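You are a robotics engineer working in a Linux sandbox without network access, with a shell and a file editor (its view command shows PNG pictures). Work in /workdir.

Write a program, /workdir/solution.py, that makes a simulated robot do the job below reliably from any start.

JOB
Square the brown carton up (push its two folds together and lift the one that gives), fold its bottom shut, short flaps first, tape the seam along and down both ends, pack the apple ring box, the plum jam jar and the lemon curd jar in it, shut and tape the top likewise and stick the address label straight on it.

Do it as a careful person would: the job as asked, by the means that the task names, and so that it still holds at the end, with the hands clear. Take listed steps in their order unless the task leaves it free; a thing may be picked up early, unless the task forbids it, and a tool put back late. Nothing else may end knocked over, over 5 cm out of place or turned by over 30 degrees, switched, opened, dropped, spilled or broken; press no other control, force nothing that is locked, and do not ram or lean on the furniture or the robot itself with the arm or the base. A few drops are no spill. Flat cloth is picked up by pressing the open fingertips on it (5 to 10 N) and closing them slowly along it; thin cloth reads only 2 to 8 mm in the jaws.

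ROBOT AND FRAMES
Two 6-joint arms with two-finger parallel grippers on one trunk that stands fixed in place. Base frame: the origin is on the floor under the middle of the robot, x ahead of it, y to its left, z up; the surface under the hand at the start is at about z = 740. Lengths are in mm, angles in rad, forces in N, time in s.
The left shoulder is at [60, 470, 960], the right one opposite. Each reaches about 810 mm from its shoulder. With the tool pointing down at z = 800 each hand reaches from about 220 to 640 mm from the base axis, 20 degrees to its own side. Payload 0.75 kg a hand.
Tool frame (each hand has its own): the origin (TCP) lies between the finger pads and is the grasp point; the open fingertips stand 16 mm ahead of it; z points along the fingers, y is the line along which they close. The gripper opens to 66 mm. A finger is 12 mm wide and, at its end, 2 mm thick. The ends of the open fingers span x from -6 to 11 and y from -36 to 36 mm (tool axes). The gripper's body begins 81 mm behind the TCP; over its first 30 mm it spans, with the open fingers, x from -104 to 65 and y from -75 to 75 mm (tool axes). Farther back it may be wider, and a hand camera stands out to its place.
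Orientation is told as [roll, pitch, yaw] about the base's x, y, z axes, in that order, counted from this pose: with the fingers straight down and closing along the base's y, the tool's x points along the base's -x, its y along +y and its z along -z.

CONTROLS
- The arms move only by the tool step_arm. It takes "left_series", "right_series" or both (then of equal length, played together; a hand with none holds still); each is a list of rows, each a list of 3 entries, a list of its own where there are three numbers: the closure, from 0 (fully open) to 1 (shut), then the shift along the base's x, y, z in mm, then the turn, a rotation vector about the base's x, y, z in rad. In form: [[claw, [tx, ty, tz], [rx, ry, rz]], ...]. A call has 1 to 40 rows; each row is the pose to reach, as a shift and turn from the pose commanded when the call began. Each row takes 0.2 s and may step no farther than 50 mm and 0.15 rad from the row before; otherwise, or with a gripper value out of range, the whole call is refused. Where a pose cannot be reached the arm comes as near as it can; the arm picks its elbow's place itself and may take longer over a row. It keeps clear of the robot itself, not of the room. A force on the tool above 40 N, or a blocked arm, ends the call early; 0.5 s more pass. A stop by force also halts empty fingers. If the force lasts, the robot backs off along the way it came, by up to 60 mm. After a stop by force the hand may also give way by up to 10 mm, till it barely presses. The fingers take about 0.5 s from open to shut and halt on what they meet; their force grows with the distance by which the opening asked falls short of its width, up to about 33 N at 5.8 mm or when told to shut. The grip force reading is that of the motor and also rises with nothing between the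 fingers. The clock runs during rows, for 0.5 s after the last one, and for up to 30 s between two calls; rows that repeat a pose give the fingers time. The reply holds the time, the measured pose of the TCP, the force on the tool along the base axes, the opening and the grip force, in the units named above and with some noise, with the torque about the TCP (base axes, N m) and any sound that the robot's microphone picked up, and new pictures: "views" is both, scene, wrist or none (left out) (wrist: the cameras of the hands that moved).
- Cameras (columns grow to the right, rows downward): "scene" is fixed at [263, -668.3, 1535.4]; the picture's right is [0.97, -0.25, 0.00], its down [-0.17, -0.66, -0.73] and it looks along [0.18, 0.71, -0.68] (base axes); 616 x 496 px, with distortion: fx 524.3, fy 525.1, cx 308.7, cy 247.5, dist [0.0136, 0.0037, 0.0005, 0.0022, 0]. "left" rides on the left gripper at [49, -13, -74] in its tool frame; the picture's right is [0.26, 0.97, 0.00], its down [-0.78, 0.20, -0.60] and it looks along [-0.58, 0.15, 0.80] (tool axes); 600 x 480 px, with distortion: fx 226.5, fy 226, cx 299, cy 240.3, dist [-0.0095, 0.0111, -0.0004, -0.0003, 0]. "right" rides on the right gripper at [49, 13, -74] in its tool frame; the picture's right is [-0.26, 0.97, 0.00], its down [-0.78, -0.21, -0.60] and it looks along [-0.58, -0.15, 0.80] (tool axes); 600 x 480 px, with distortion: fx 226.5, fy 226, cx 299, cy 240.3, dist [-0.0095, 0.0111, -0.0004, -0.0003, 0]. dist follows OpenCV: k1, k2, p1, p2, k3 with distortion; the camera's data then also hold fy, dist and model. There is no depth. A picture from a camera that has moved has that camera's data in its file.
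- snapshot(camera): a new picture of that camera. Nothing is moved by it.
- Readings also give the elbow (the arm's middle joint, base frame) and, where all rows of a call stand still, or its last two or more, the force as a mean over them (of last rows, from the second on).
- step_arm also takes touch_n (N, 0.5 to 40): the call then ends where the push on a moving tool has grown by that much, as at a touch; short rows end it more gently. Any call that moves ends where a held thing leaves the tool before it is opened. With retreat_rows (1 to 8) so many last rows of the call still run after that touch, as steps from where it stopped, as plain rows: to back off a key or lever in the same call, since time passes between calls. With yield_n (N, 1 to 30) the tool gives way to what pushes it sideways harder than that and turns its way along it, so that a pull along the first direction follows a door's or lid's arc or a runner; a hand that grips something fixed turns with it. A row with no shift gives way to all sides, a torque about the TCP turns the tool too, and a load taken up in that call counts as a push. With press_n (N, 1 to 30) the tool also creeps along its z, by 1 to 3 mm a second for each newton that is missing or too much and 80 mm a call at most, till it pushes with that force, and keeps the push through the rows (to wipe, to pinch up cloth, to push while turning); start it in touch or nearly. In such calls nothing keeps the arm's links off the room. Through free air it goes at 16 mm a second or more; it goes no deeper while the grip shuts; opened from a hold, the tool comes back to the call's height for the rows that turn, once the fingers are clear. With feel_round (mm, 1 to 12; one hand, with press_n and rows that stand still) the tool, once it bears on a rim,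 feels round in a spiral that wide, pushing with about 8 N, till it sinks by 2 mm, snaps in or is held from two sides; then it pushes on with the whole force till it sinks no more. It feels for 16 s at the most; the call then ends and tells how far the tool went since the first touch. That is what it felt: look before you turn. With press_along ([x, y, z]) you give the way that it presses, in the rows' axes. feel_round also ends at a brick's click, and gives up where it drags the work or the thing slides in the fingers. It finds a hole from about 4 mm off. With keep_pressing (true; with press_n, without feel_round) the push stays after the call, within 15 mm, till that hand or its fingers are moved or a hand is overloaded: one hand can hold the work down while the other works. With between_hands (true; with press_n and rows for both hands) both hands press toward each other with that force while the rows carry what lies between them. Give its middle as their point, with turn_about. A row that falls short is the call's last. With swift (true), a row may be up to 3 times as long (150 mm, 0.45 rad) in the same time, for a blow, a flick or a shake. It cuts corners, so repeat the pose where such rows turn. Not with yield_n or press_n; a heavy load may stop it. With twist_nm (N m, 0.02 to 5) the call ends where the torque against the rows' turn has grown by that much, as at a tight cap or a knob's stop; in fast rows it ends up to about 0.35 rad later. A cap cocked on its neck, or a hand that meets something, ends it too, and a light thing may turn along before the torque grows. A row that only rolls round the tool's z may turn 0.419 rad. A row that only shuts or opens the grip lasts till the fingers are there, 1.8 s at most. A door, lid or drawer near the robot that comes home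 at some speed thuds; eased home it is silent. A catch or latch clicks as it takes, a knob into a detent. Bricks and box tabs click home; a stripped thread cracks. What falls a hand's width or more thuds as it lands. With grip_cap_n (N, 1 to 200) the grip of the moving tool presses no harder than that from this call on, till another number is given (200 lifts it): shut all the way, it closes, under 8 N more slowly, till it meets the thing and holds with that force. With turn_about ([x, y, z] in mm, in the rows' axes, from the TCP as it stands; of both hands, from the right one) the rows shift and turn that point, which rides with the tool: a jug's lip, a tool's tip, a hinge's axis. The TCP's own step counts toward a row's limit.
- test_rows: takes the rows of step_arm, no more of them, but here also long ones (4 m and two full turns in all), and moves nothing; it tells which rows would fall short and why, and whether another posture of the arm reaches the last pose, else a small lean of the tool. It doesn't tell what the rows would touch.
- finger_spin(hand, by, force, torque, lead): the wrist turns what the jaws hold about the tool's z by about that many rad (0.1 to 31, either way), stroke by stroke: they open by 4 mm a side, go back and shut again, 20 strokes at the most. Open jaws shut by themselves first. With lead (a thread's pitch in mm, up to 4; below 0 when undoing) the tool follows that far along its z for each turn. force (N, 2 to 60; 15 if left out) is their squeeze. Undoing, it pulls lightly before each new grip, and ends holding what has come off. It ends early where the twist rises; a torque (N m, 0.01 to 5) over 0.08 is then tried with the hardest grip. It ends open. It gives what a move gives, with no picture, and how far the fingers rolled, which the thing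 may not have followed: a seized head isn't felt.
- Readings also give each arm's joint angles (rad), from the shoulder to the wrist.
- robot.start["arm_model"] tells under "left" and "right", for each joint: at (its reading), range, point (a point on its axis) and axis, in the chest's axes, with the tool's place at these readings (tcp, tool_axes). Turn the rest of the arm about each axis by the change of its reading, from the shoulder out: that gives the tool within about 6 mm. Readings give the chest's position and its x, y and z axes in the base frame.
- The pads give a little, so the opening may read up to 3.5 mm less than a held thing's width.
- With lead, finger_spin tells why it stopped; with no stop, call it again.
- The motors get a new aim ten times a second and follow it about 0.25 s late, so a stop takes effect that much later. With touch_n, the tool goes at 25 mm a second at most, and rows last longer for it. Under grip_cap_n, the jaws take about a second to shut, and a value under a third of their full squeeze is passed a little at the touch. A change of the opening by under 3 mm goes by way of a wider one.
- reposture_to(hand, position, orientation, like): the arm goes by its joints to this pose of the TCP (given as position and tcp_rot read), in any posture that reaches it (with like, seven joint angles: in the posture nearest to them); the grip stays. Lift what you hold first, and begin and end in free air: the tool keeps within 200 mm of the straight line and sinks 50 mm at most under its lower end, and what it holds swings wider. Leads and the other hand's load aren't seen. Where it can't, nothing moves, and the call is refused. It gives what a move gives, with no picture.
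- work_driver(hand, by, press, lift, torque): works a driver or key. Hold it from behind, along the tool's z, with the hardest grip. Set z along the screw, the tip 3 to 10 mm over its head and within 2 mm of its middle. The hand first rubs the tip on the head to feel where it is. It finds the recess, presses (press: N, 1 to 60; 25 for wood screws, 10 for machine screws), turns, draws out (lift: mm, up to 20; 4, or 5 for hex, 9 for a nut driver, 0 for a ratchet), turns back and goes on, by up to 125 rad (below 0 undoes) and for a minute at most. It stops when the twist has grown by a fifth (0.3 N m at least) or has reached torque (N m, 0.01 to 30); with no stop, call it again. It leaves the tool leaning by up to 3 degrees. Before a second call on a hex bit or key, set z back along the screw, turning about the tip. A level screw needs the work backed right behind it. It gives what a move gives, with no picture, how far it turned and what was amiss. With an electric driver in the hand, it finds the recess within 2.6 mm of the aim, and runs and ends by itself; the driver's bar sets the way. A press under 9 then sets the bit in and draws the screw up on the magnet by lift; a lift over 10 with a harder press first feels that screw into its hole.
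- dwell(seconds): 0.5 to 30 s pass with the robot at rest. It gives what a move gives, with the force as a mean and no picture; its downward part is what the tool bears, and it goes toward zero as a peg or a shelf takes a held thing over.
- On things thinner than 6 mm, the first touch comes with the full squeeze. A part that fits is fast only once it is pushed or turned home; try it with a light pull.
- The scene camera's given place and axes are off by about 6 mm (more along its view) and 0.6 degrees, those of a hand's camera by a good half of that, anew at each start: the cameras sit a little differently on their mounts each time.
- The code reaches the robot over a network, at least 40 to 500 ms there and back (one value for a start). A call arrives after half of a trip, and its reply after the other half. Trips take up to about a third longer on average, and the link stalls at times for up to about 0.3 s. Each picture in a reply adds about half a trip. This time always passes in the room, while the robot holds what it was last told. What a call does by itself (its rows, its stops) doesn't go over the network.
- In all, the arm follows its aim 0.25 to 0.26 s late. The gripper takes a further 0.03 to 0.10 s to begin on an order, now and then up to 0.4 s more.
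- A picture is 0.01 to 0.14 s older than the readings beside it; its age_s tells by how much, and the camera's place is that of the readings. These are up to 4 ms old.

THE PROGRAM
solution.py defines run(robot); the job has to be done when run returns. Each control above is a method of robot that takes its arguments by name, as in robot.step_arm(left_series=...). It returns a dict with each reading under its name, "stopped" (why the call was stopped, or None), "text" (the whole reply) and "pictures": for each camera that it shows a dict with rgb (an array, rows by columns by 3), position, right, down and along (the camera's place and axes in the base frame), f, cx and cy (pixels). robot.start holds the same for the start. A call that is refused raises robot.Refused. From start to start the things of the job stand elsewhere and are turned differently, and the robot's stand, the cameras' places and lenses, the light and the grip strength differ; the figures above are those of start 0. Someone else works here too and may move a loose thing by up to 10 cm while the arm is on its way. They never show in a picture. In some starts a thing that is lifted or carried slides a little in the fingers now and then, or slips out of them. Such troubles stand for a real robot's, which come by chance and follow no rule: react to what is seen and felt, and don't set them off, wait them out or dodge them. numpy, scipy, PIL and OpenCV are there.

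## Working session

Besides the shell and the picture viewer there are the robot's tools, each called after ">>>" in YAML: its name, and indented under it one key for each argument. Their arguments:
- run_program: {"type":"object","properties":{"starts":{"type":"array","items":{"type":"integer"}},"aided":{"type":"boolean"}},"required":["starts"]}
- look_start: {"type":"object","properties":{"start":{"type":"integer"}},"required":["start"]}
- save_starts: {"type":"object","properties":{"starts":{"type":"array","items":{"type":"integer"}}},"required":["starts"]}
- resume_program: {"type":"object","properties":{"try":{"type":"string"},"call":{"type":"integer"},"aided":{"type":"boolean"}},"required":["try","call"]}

Start 0 reads:
time: 0.0
left_position: [293.1, 198.8, 1104.5]
left_tcp_rot: [0.011, 0.009, 0.0]
left_wrist_force: [-0.2, -0.1, 0.3]
left_moment: [0.05, -0.01, 0.0]
left_finger_gap: 66.0
left_grasp_force: 0.1
left_joint angles: [0.86, 0.014, 0.0, 1.405, 0.0, 1.737, 0.859]
left_elbow: [101.2, 422.2, 1259.4]
right_position: [285.9, -37.1, 1047.4]
right_tcp_rot: [-0.016, 0.007, 0.005]
right_wrist_force: [-0.3, -0.1, 0.1]
right_moment: [0.01, 0.02, 0.01]
right_finger_gap: 66.0
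right_grasp_force: 0.1
right_joint angles: [1.089, 0.501, 0.0, 0.895, 0.0, 1.763, 1.084]
right_elbow: [149.0, -295.0, 1194.0]
chest position: [-0.1, 0.1, 960.0]
chest axes: [[1.0, 0.0004, 0.0], [-0.0004, 1.0, 0.0], [0.0, 0.0, 1.0]]
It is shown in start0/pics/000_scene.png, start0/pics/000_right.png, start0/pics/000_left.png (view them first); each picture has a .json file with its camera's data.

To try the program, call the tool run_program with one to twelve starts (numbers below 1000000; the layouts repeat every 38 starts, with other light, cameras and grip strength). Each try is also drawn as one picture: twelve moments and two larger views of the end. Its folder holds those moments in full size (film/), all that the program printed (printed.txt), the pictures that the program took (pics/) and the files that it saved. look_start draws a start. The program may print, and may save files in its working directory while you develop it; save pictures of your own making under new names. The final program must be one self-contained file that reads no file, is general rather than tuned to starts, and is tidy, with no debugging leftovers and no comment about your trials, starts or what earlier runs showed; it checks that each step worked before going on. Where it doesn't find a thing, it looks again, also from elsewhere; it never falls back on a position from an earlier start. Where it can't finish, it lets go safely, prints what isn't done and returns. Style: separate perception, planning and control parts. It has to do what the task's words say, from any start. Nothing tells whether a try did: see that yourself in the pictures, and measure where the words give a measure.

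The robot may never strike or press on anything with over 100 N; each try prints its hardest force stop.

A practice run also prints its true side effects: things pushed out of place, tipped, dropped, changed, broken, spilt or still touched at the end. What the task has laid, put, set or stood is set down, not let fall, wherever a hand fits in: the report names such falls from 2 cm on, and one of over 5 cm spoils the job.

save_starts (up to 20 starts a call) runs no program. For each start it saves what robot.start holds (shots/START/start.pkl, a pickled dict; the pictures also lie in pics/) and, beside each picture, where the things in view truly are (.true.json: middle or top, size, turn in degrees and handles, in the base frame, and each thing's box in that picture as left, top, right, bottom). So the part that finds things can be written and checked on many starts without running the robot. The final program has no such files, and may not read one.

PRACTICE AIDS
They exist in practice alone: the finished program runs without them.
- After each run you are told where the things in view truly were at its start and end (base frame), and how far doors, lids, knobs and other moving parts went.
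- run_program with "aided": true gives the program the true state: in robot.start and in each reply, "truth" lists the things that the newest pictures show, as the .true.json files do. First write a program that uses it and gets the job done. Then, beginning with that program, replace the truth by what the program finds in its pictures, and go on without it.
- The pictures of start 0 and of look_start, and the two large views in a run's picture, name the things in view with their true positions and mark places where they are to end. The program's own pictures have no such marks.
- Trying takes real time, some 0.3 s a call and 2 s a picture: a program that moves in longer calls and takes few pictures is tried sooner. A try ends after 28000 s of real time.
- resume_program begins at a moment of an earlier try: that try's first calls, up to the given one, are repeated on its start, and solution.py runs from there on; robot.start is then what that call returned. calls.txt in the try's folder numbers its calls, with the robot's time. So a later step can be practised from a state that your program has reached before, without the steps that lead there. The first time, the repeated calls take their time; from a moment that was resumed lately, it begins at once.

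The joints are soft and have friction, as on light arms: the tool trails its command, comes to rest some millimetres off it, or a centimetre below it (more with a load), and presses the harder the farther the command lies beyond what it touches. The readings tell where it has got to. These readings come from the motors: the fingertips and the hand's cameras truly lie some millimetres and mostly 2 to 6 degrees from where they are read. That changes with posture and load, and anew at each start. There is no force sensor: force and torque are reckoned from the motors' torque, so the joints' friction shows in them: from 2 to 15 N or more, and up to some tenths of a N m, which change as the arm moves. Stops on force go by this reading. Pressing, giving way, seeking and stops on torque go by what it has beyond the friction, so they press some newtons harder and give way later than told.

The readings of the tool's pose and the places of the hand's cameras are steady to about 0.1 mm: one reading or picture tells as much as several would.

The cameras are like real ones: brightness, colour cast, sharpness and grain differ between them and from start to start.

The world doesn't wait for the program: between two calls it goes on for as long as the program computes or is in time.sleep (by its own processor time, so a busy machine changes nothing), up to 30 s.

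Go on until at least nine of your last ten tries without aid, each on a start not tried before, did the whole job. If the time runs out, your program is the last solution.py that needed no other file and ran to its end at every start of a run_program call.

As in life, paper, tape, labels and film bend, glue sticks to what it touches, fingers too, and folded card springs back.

```bash
cd /workdir; ls -laR . | head -50; nproc; free -g; python3 -c "import sys; print(sys.version)"; pip list 2>/dev/null | head -60
```

```text
.:
total 16
drwxr-xr-x  4 agent agent 4096 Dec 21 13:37 .
drwxr-xr-x 22 root  root  4096 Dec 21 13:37 ..
drwxr-xr-x  2 agent agent 4096 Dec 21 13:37 pics
drwxr-xr-x  3 agent agent 4096 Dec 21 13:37 start0

./pics:
total 8
drwxr-xr-x 2 agent agent 4096 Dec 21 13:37 .
drwxr-xr-x 4 agent agent 4096 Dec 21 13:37 ..

./start0:
total 12
drwxr-xr-x 3 agent agent 4096 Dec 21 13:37 .
drwxr-xr-x 4 agent agent 4096 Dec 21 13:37 ..
drwxr-xr-x 2 agent agent 4096 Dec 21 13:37 pics

./start0/pics:
total 1136
drwxr-xr-x 2 agent agent   4096 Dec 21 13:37 .
drwxr-xr-x 3 agent agent   4096 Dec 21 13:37 ..
-rw-r--r-- 1 agent agent    272 Jan  1  1970 000_left.json
-rw-r--r-- 1 agent agent 353211 Jan  1  1970 000_left.png
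-rw-r--r-- 1 agent agent    275 Jan  1  1970 000_right.json
-rw-r--r-- 1 agent agent 375983 Jan  1  1970 000_right.png
-rw-r--r-- 1 agent agent    272 Jan  1  1970 000_scene.json
-rw-r--r-- 1 agent agent 407047 Jan  1  1970 000_scene.png
2
               total        used        free      shared  buff/cache   available
Mem:               3           0           3           0           0           3
Swap:              0           0           0
3.13.15 (main, Aug  5 2026, 12:25:43) [GCC 15.3.0]
```

View /workdir/start0/pics/000_scene.png

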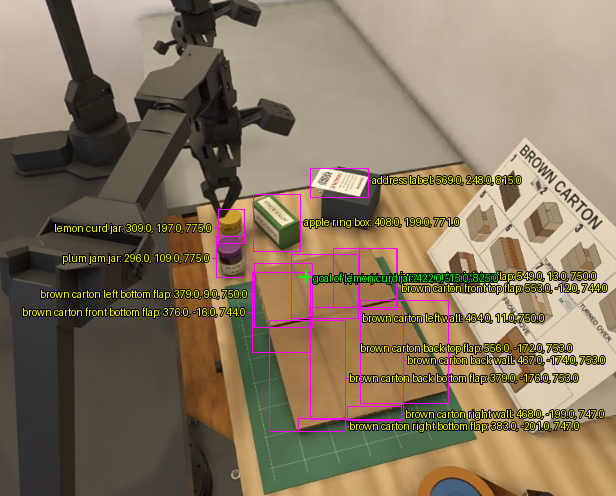

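View /workdir/start0/pics/000_right.png

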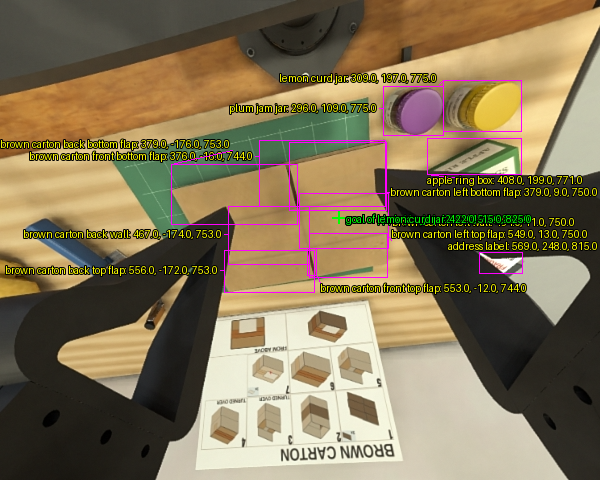

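View /workdir/start0/pics/000_left.png

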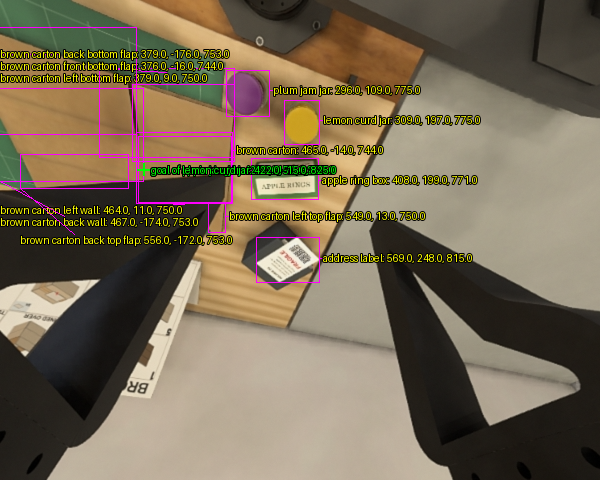

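>>> save_starts:
  starts: [0,1,2,3,4,5,6,7,8,9,10,11,12,13,14,15,16,17,18,19]

```text
shots/0: start.pkl, pics/000_scene.true.json, pics/000_right.true.json, pics/000_left.true.json
shots/1: start.pkl, pics/000_scene.true.json, pics/000_right.true.json, pics/000_left.true.json
shots/2: start.pkl, pics/000_scene.true.json, pics/000_right.true.json, pics/000_left.true.json
shots/3: start.pkl, pics/000_scene.true.json, pics/000_right.true.json, pics/000_left.true.json
shots/4: start.pkl, pics/000_scene.true.json, pics/000_right.true.json, pics/000_left.true.json
shots/5: start.pkl, pics/000_scene.true.json, pics/000_right.true.json, pics/000_left.true.json
shots/6: start.pkl, pics/000_scene.true.json, pics/000_right.true.json, pics/000_left.true.json
shots/7: start.pkl, pics/000_scene.true.json, pics/000_right.true.json, pics/000_left.true.json
shots/8: start.pkl, pics/000_scene.true.json, pics/000_right.true.json, pics/000_left.true.json
shots/9: start.pkl, pics/000_scene.true.json, pics/000_right.true.json, pics/000_left.true.json
shots/10: start.pkl, pics/000_scene.true.json, pics/000_right.true.json, pics/000_left.true.json
shots/11: start.pkl, pics/000_scene.true.json, pics/000_right.true.json, pics/000_left.true.json
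shots/12: start.pkl, pics/000_scene.true.json, pics/000_right.true.json, pics/000_left.true.json
shots/13: start.pkl, pics/000_scene.true.json, pics/000_right.true.json, pics/000_left.true.json
shots/14: start.pkl, pics/000_scene.true.json, pics/000_right.true.json, pics/000_left.true.json
shots/15: start.pkl, pics/000_scene.true.json, pics/000_right.true.json, pics/000_left.true.json
shots/16: start.pkl, pics/000_scene.true.json, pics/000_right.true.json, pics/000_left.true.json
shots/17: start.pkl, pics/000_scene.true.json, pics/000_right.true.json, pics/000_left.true.json
shots/18: start.pkl, pics/000_scene.true.json, pics/000_right.true.json, pics/000_left.true.json
shots/19: start.pkl, pics/000_scene.true.json, pics/000_right.true.json, pics/000_left.true.json
```

```bash
cd /workdir; cat start0/pics/*.json; python3 -c "
import numpy, scipy, PIL, cv2
print(numpy.__version__, scipy.__version__, PIL.__version__, cv2.__version__)
"; python3 -m pip list 2>/dev/null; python3 -c "import matplotlib; print(matplotlib.__version__)"; python3 -c "import mujoco"; which gcc g++
```

```text
{"position": [244.3, 184.3, 1178.6], "right": [-0.2562, 0.9665, 0.0114], "down": [0.7807, 0.2, 0.592], "along": [0.5699, 0.1605, -0.8058], "f": 226.5, "cx": 299.0, "cy": 240.3, "fy": 226.0, "dist": [-0.0095, 0.0111, -0.0004, -0.0003, 0], "model": "radial", "age_s": 0.082}{"position": [238.1, -23.5, 1120.9], "right": [0.2501, 0.968, -0.0178], "down": [0.7814, -0.191, 0.594], "along": [0.5716, -0.1625, -0.8043], "f": 226.5, "cx": 299.0, "cy": 240.3, "fy": 226.0, "dist": [-0.0095, 0.0111, -0.0004, -0.0003, 0], "model": "radial", "age_s": 0.101}{"position": [263.0, -668.3, 1535.4], "right": [0.969, -0.2471, 0.0], "down": [-0.1692, -0.6636, -0.7286], "along": [0.1801, 0.706, -0.6849], "f": 524.3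, "cx": 308.7, "cy": 247.5, "fy": 525.1, "dist": [0.0136, 0.0037, 0.0005, 0.0022, 0], "model": "radial", "age_s": 0.076}2.3.5 1.16.1 12.3.0 4.12.0Traceback (most recent call last):
  File "<string>", line 1, in <module>
    import matplotlib; print(matplotlib.__version__)
    ^^^^^^^^^^^^^^^^^
ModuleNotFoundError: No module named 'matplotlib'
which: no gcc in (/usr/local/sbin:/usr/local/bin:/usr/sbin:/usr/bin:/sbin:/bin)
which: no g++ in (/usr/local/sbin:/usr/local/bin:/usr/sbin:/usr/bin:/sbin:/bin)
```

```bash
cd /workdir; ls shots/0 shots/0/pics; cat shots/0/pics/000_scene.true.json; echo; python3 -c "
import pickle
s=pickle.load(open('shots/0/start.pkl','rb'))
for k,v in s.items():
    if k=='pictures':
        for c,p in v.items(): print(c,{kk:(vv if kk!='rgb' else vv.shape) for kk,vv in p.items()})
    else: print(k,':',v)
"
```

```text
shots/0:
pics
start.pkl

shots/0/pics:
000_left.json
000_left.png
000_left.true.json
000_right.json
000_right.png
000_right.true.json
000_scene.json
000_scene.png
000_scene.true.json
{"time_s": 0.0, "things": [{"name": "brown carton", "centre": [465.0, -14.0, 744.0], "size": [210.0, 96.0, 4.0], "yaw": -89.0, "tilt": 0, "foot_top_z": [742.0, 745.0]}, {"name": "apple ring box", "centre": [408.0, 199.0, 771.0], "size": [115.0, 50.0, 62.0], "yaw": 111.0, "tilt": 0, "foot_top_z": [740.0, 802.0], "box": [253, 194, 300, 251]}, {"name": "brown carton inside", "top": [422.0, -15.0, 825.0], "size": [198.0, 148.0], "yaw": -89.0}, {"name": "plum jam jar", "centre": [296.0, 109.0, 775.0], "size": [54.0, 54.0, 70.0], "yaw": 28.0, "tilt": 0, "foot_top_z": [740.0, 810.0], "box": [216, 236, 245, 277]}, {"name": "lemon curd jar", "centre": [309.0, 197.0, 775.0], "size": [54.0, 54.0, 70.0], "yaw": 20.0, "tilt": 0, "foot_top_z": [740.0, 810.0], "box":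 [218, 209, 244, 243]}, {"name": "address label", "centre": [569.0, 248.0, 815.0], "size": [76.0, 114.0, 0.0], "yaw": -124.0, "tilt": 0, "foot_top_z": [814.0, 816.0], "box": [310, 168, 368, 197]}, {"name": "brown carton left bottom flap", "centre": [379.0, 9.0, 750.0], "handles": [[347.0, -17.0, 751.0]], "moves": "turns", "axis": [0.02, -1.0, 0.03], "pivot": [420.0, 10.0, 750.0], "now": 0.0, "shut_open": [90.0, 0.0], "box": [254, 263, 312, 327]}, {"name": "brown carton front bottom flap", "centre": [376.0, -16.0, 744.0], "handles": [[343.0, 18.0, 744.0]], "moves": "turns", "axis": [-0.02, 1.0, 0.0], "pivot": [416.0, -15.0, 744.0], "now": 0.0, "shut_open": [90.0, 0.0], "box": [252, 272, 310, 352]}, {"name": "brown carton back bottom flap", "centre": [379.0, -176.0, 753.0], "handles": [[347.0, -210.0, 753.0]], "moves": "turns", "axis": [0.02, -1.0, 0.0], "pivot": [419.0, -175.0, 753.0], "now": 0.0, "shut_open": [90.0, 0.0], "box": [269, 320, 345, 431]}, {"name": "brown carton left wall", "centre": [464.0, 11.0, 750.0], "moves": "turns", "axis": [-1.0, -0.02, 0.0], "pivot": [466.0, -69.0, 751.0], "now": 2.0, "shut_open": [90.0, 0.0], "box": [291, 254, 358, 318]}, {"name": "brown carton right bottom flap", "centre": [383.0, -201.0, 747.0], "handles": [[350.0, -176.0, 746.0]], "moves": "turns", "axis": [-0.02, 1.0, -0.03], "pivot": [424.0, -200.0, 747.0], "now": -0.0, "shut_open": [90.0, 0.0], "box": [298, 418, 345, 431]}, {"name": "brown carton back wall", "centre": [467.0, -174.0, 753.0], "moves": "turns", "axis": [-1.0, -0.02, 0.0], "pivot": [469.0, -279.0, 751.0], "now": 178.0, "shut_open": [90.0, 0.0], "box": [310, 307, 403, 419]}, {"name": "brown carton right wall", "centre": [468.0, -199.0, 747.0], "moves": "turns", "axis": [-1.0, -0.02, 0.0], "pivot": [466.0, -119.0,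 745.0], "now": 2.0, "shut_open": [90.0, 0.0], "box": [347, 406, 401, 420]}, {"name": "brown carton left top flap", "centre": [549.0, 13.0, 750.0], "handles": [[581.0, 13.0, 750.0]], "moves": "turns", "axis": [-0.02, 1.0, -0.03], "pivot": [508.0, 12.0, 750.0], "now": 0.0, "shut_open": [90.0, 0.0], "box": [333, 248, 396, 307]}, {"name": "brown carton front top flap", "centre": [553.0, -12.0, 744.0], "handles": [[586.0, -12.0, 744.0]], "moves": "turns", "axis": [0.02, -1.0, 0.0], "pivot": [513.0, -13.0, 744.0], "now": 0.0, "shut_open": [90.0, 0.0], "box": [359, 248, 397, 309]}, {"name": "brown carton back top flap", "centre": [556.0, -172.0, 753.0], "handles": [[589.0, -172.0, 753.0]], "moves": "turns", "axis": [-0.02, 1.0, 0.0], "pivot": [516.0, -173.0, 753.0], "now": 0.0, "shut_open": [90.0, 0.0], "box": [360, 300, 448, 403]}]}
stopped : None
text : time: 0.0
left_position: [293.1, 198.8, 1104.5]
left_tcp_rot: [0.011, 0.009, 0.0]
left_wrist_force: [-0.2, -0.1, 0.3]
left_moment: [0.05, -0.01, 0.0]
left_finger_gap: 66.0
left_grasp_force: 0.1
left_joint angles: [0.86, 0.014, 0.0, 1.405, 0.0, 1.737, 0.859]
left_elbow: [101.2, 422.2, 1259.4]
right_position: [285.9, -37.1, 1047.4]
right_tcp_rot: [-0.016, 0.007, 0.005]
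right_wrist_force: [-0.3, -0.1, 0.1]
right_moment: [0.01, 0.02, 0.01]
right_finger_gap: 66.0
right_grasp_force: 0.1
right_joint angles: [1.089, 0.501, 0.0, 0.895, 0.0, 1.763, 1.084]
right_elbow: [149.0, -295.0, 1194.0]
chest position: [-0.1, 0.1, 960.0]
chest axes: [[1.0, 0.0004, 0.0], [-0.0004, 1.0, 0.0], [0.0, 0.0, 1.0]]
time : 0.0
left_position : [293.1, 198.8, 1104.5]
left_tcp_rot : [0.011, 0.009, 0.0]
left_wrist_force : [-0.2, -0.1, 0.3]
left_moment : [0.05, -0.01, 0.0]
left_finger_gap : 66.0
left_grasp_force : 0.1
left_joint angles : [0.86, 0.014, 0.0, 1.405, 0.0, 1.737, 0.859]
left_elbow : [101.2, 422.2, 1259.4]
right_position : [285.9, -37.1, 1047.4]
right_tcp_rot : [-0.016, 0.007, 0.005]
right_wrist_force : [-0.3, -0.1, 0.1]
right_moment : [0.01, 0.02, 0.01]
right_finger_gap : 66.0
right_grasp_force : 0.1
right_joint angles : [1.089, 0.501, 0.0, 0.895, 0.0, 1.763, 1.084]
right_elbow : [149.0, -295.0, 1194.0]
chest position : [-0.1, 0.1, 960.0]
chest axes : [[1.0, 0.0004, 0.0], [-0.0004, 1.0, 0.0], [0.0, 0.0, 1.0]]
scene {'position': array([ 263. , -668.3, 1535.4]), 'right': array([ 0.969 , -0.2471,  0.    ]), 'down': array([-0.1692, -0.6636, -0.7286]), 'along': array([ 0.1801,  0.706 , -0.6849]), 'f': 524.3, 'cx': 308.7, 'cy': 247.5, 'fy': 525.1, 'dist': array([0.0136, 0.0037, 0.0005, 0.0022, 0.    ]), 'model': 'radial', 'age_s': 0.076, 'rgb': (496, 616, 3)}
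right {'position': array([ 238.1,  -23.5, 1120.9]), 'right': array([ 0.2501,  0.968 , -0.0178]), 'down': array([ 0.7814, -0.191 ,  0.594 ]), 'along': array([ 0.5716, -0.1625, -0.8043]), 'f': 226.5, 'cx': 299.0, 'cy': 240.3, 'fy': 226.0, 'dist': array([-0.0095,  0.0111, -0.0004, -0.0003,  0.    ]), 'model': 'radial', 'age_s': 0.101, 'rgb': (480, 600, 3)}
left {'position': array([ 244.3,  184.3, 1178.6]), 'right': array([-0.2562,  0.9665,  0.0114]), 'down': array([0.7807, 0.2   , 0.592 ]), 'along': array([ 0.5699,  0.1605, -0.8058]), 'f': 226.5, 'cx': 299.0, 'cy': 240.3, 'fy': 226.0, 'dist': array([-0.0095,  0.0111, -0.0004, -0.0003,  0.    ]), 'model': 'radial', 'age_s': 0.082, 'rgb': (480, 600, 3)}
arm_model : {'left': {'at': [0.86097, 0.01466, 0.0, 1.40482, 0.0, 1.73643, 0.8594], 'range': [[-3.05433, 3.05433], [-1.81514, 1.22173], [0.0, 0.0], [0.03491, 3.10669], [-3.05433, 3.05433], [-1.8326, 2.19911], [-3.05433, 3.05433]], 'point': [[60.0, 470.0, -48.0], [60.0, 470.0, 0.0], [60.0, 470.0, 0.0], [101.7, 421.5, 299.1], [230.5, 271.6, 329.3], [294.9, 196.6, 344.4], [293.9, 197.7, 239.6]], 'axis': [[0.0, 0.0, -1.0], [0.7585, 0.6517, 0.0], [0.0, 0.0, 0.0], [0.7585, 0.6517, 0.0], [-0.6442, 0.7498, -0.1509], [0.7585, 0.6516, 0.0], [0.0092, -0.0107, 0.9999]], 'slides': [False, False, False, False, False, False, False], 'tcp': [293.1, 198.7, 144.6], 'tool_axes': [[-1.0, 0.0008, 0.0084], [0.0009, 0.9999, 0.0107], [-0.0084, 0.0107, -0.9999]]}, 'right': {'at': [1.08961, 0.50056, 0.0, 0.89448, 0.00035, 1.76366, 1.08437], 'range': [[-3.05433, 3.05433], [-1.81514, 1.22173], [0.0, 0.0], [0.03491, 3.10669], [-3.05433, 3.05433], [-1.8326, 2.19911], [-3.05433, 3.05433]], 'point': [[60.0, -470.0, -48.1], [60.0, -470.0, 0.0], [60.0, -470.0, 0.0], [150.8, -296.0, 234.6], [242.0, -121.5, 269.5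], [287.5, -34.2, 287.0], [286.7, -35.8, 182.3]], 'axis': [[0.0, 0.0, 1.0], [-0.8865, 0.4628, 0.0], [0.0, 0.0, 0.0], [-0.8865, 0.4628, 0.0], [0.4557, 0.8728, 0.1747], [-0.8865, 0.4628, 0.0003], [-0.0082, -0.0151, -0.9999]], 'slides': [False, False, False, False, False, False, False], 'tcp': [286.0, -37.2, 87.3], 'tool_axes': [[-1.0, -0.0045, 0.0075], [-0.0046, 0.9999, -0.015], [-0.0074, -0.0151, -0.9999]]}}
```

>>> save_starts:
  starts: [20,21,22,23,24,25,26,27,28,29,30,31,32,33,34,35,36,37]

```text
shots/20: start.pkl, pics/000_scene.true.json, pics/000_right.true.json, pics/000_left.true.json
shots/21: start.pkl, pics/000_scene.true.json, pics/000_right.true.json, pics/000_left.true.json
shots/22: start.pkl, pics/000_scene.true.json, pics/000_right.true.json, pics/000_left.true.json
shots/23: start.pkl, pics/000_scene.true.json, pics/000_right.true.json, pics/000_left.true.json
shots/24: start.pkl, pics/000_scene.true.json, pics/000_right.true.json, pics/000_left.true.json
shots/25: start.pkl, pics/000_scene.true.json, pics/000_right.true.json, pics/000_left.true.json
shots/26: start.pkl, pics/000_scene.true.json, pics/000_right.true.json, pics/000_left.true.json
shots/27: start.pkl, pics/000_scene.true.json, pics/000_right.true.json, pics/000_left.true.json
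shots/28: start.pkl, pics/000_scene.true.json, pics/000_right.true.json, pics/000_left.true.json
shots/29: start.pkl, pics/000_scene.true.json, pics/000_right.true.json, pics/000_left.true.json
shots/30: start.pkl, pics/000_scene.true.json, pics/000_right.true.json, pics/000_left.true.json
shots/31: start.pkl, pics/000_scene.true.json, pics/000_right.true.json, pics/000_left.true.json
shots/32: start.pkl, pics/000_scene.true.json, pics/000_right.true.json, pics/000_left.true.json
shots/33: start.pkl, pics/000_scene.true.json, pics/000_right.true.json, pics/000_left.true.json
shots/34: start.pkl, pics/000_scene.true.json, pics/000_right.true.json, pics/000_left.true.json
shots/35: start.pkl, pics/000_scene.true.json, pics/000_right.true.json, pics/000_left.true.json
shots/36: start.pkl, pics/000_scene.true.json, pics/000_right.true.json, pics/000_left.true.json
shots/37: start.pkl, pics/000_scene.true.json, pics/000_right.true.json, pics/000_left.true.json
```

```bash
cd /workdir; mkdir -p tmp; cat > tmp/mont.py <<'E'
import pickle, numpy as np, cv2, sys
def load(i): return pickle.load(open(f'/workdir/shots/{i}/start.pkl','rb'))
for page in range(4):
    ims=[]
    for i in range(page*12,min(38,page*12+12)):
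        im=load(i)['pictures']['scene']['rgb'][:,:,::-1].copy()
        im=cv2.resize(im,(500,403),interpolation=cv2.INTER_AREA)
        cv2.putText(im,str(i),(5,25),0,0.9,(0,255,255),2)
        ims.append(im)
    while len(ims)%4: ims.append(np.zeros_like(ims[0]))
    cv2.imwrite(f'/workdir/tmp/m{page}.png',np.vstack([np.hstack(ims[k:k+4]) for k in range(0,len(ims),4)]))
s=load(0)
cv2.imwrite('/workdir/tmp/s0.png',cv2.resize(s['pictures']['scene']['rgb'][:,:,::-1],None,fx=2.5,fy=2.5,interpolation=cv2.INTER_CUBIC))
cv2.imwrite('/workdir/tmp/r0.png',cv2.resize(s['pictures']['right']['rgb'][::-1,::-1,::-1],None,fx=2.5,fy=2.5,interpolation=cv2.INTER_CUBIC))
E
python3 tmp/mont.py
```

```text
(no output)
```

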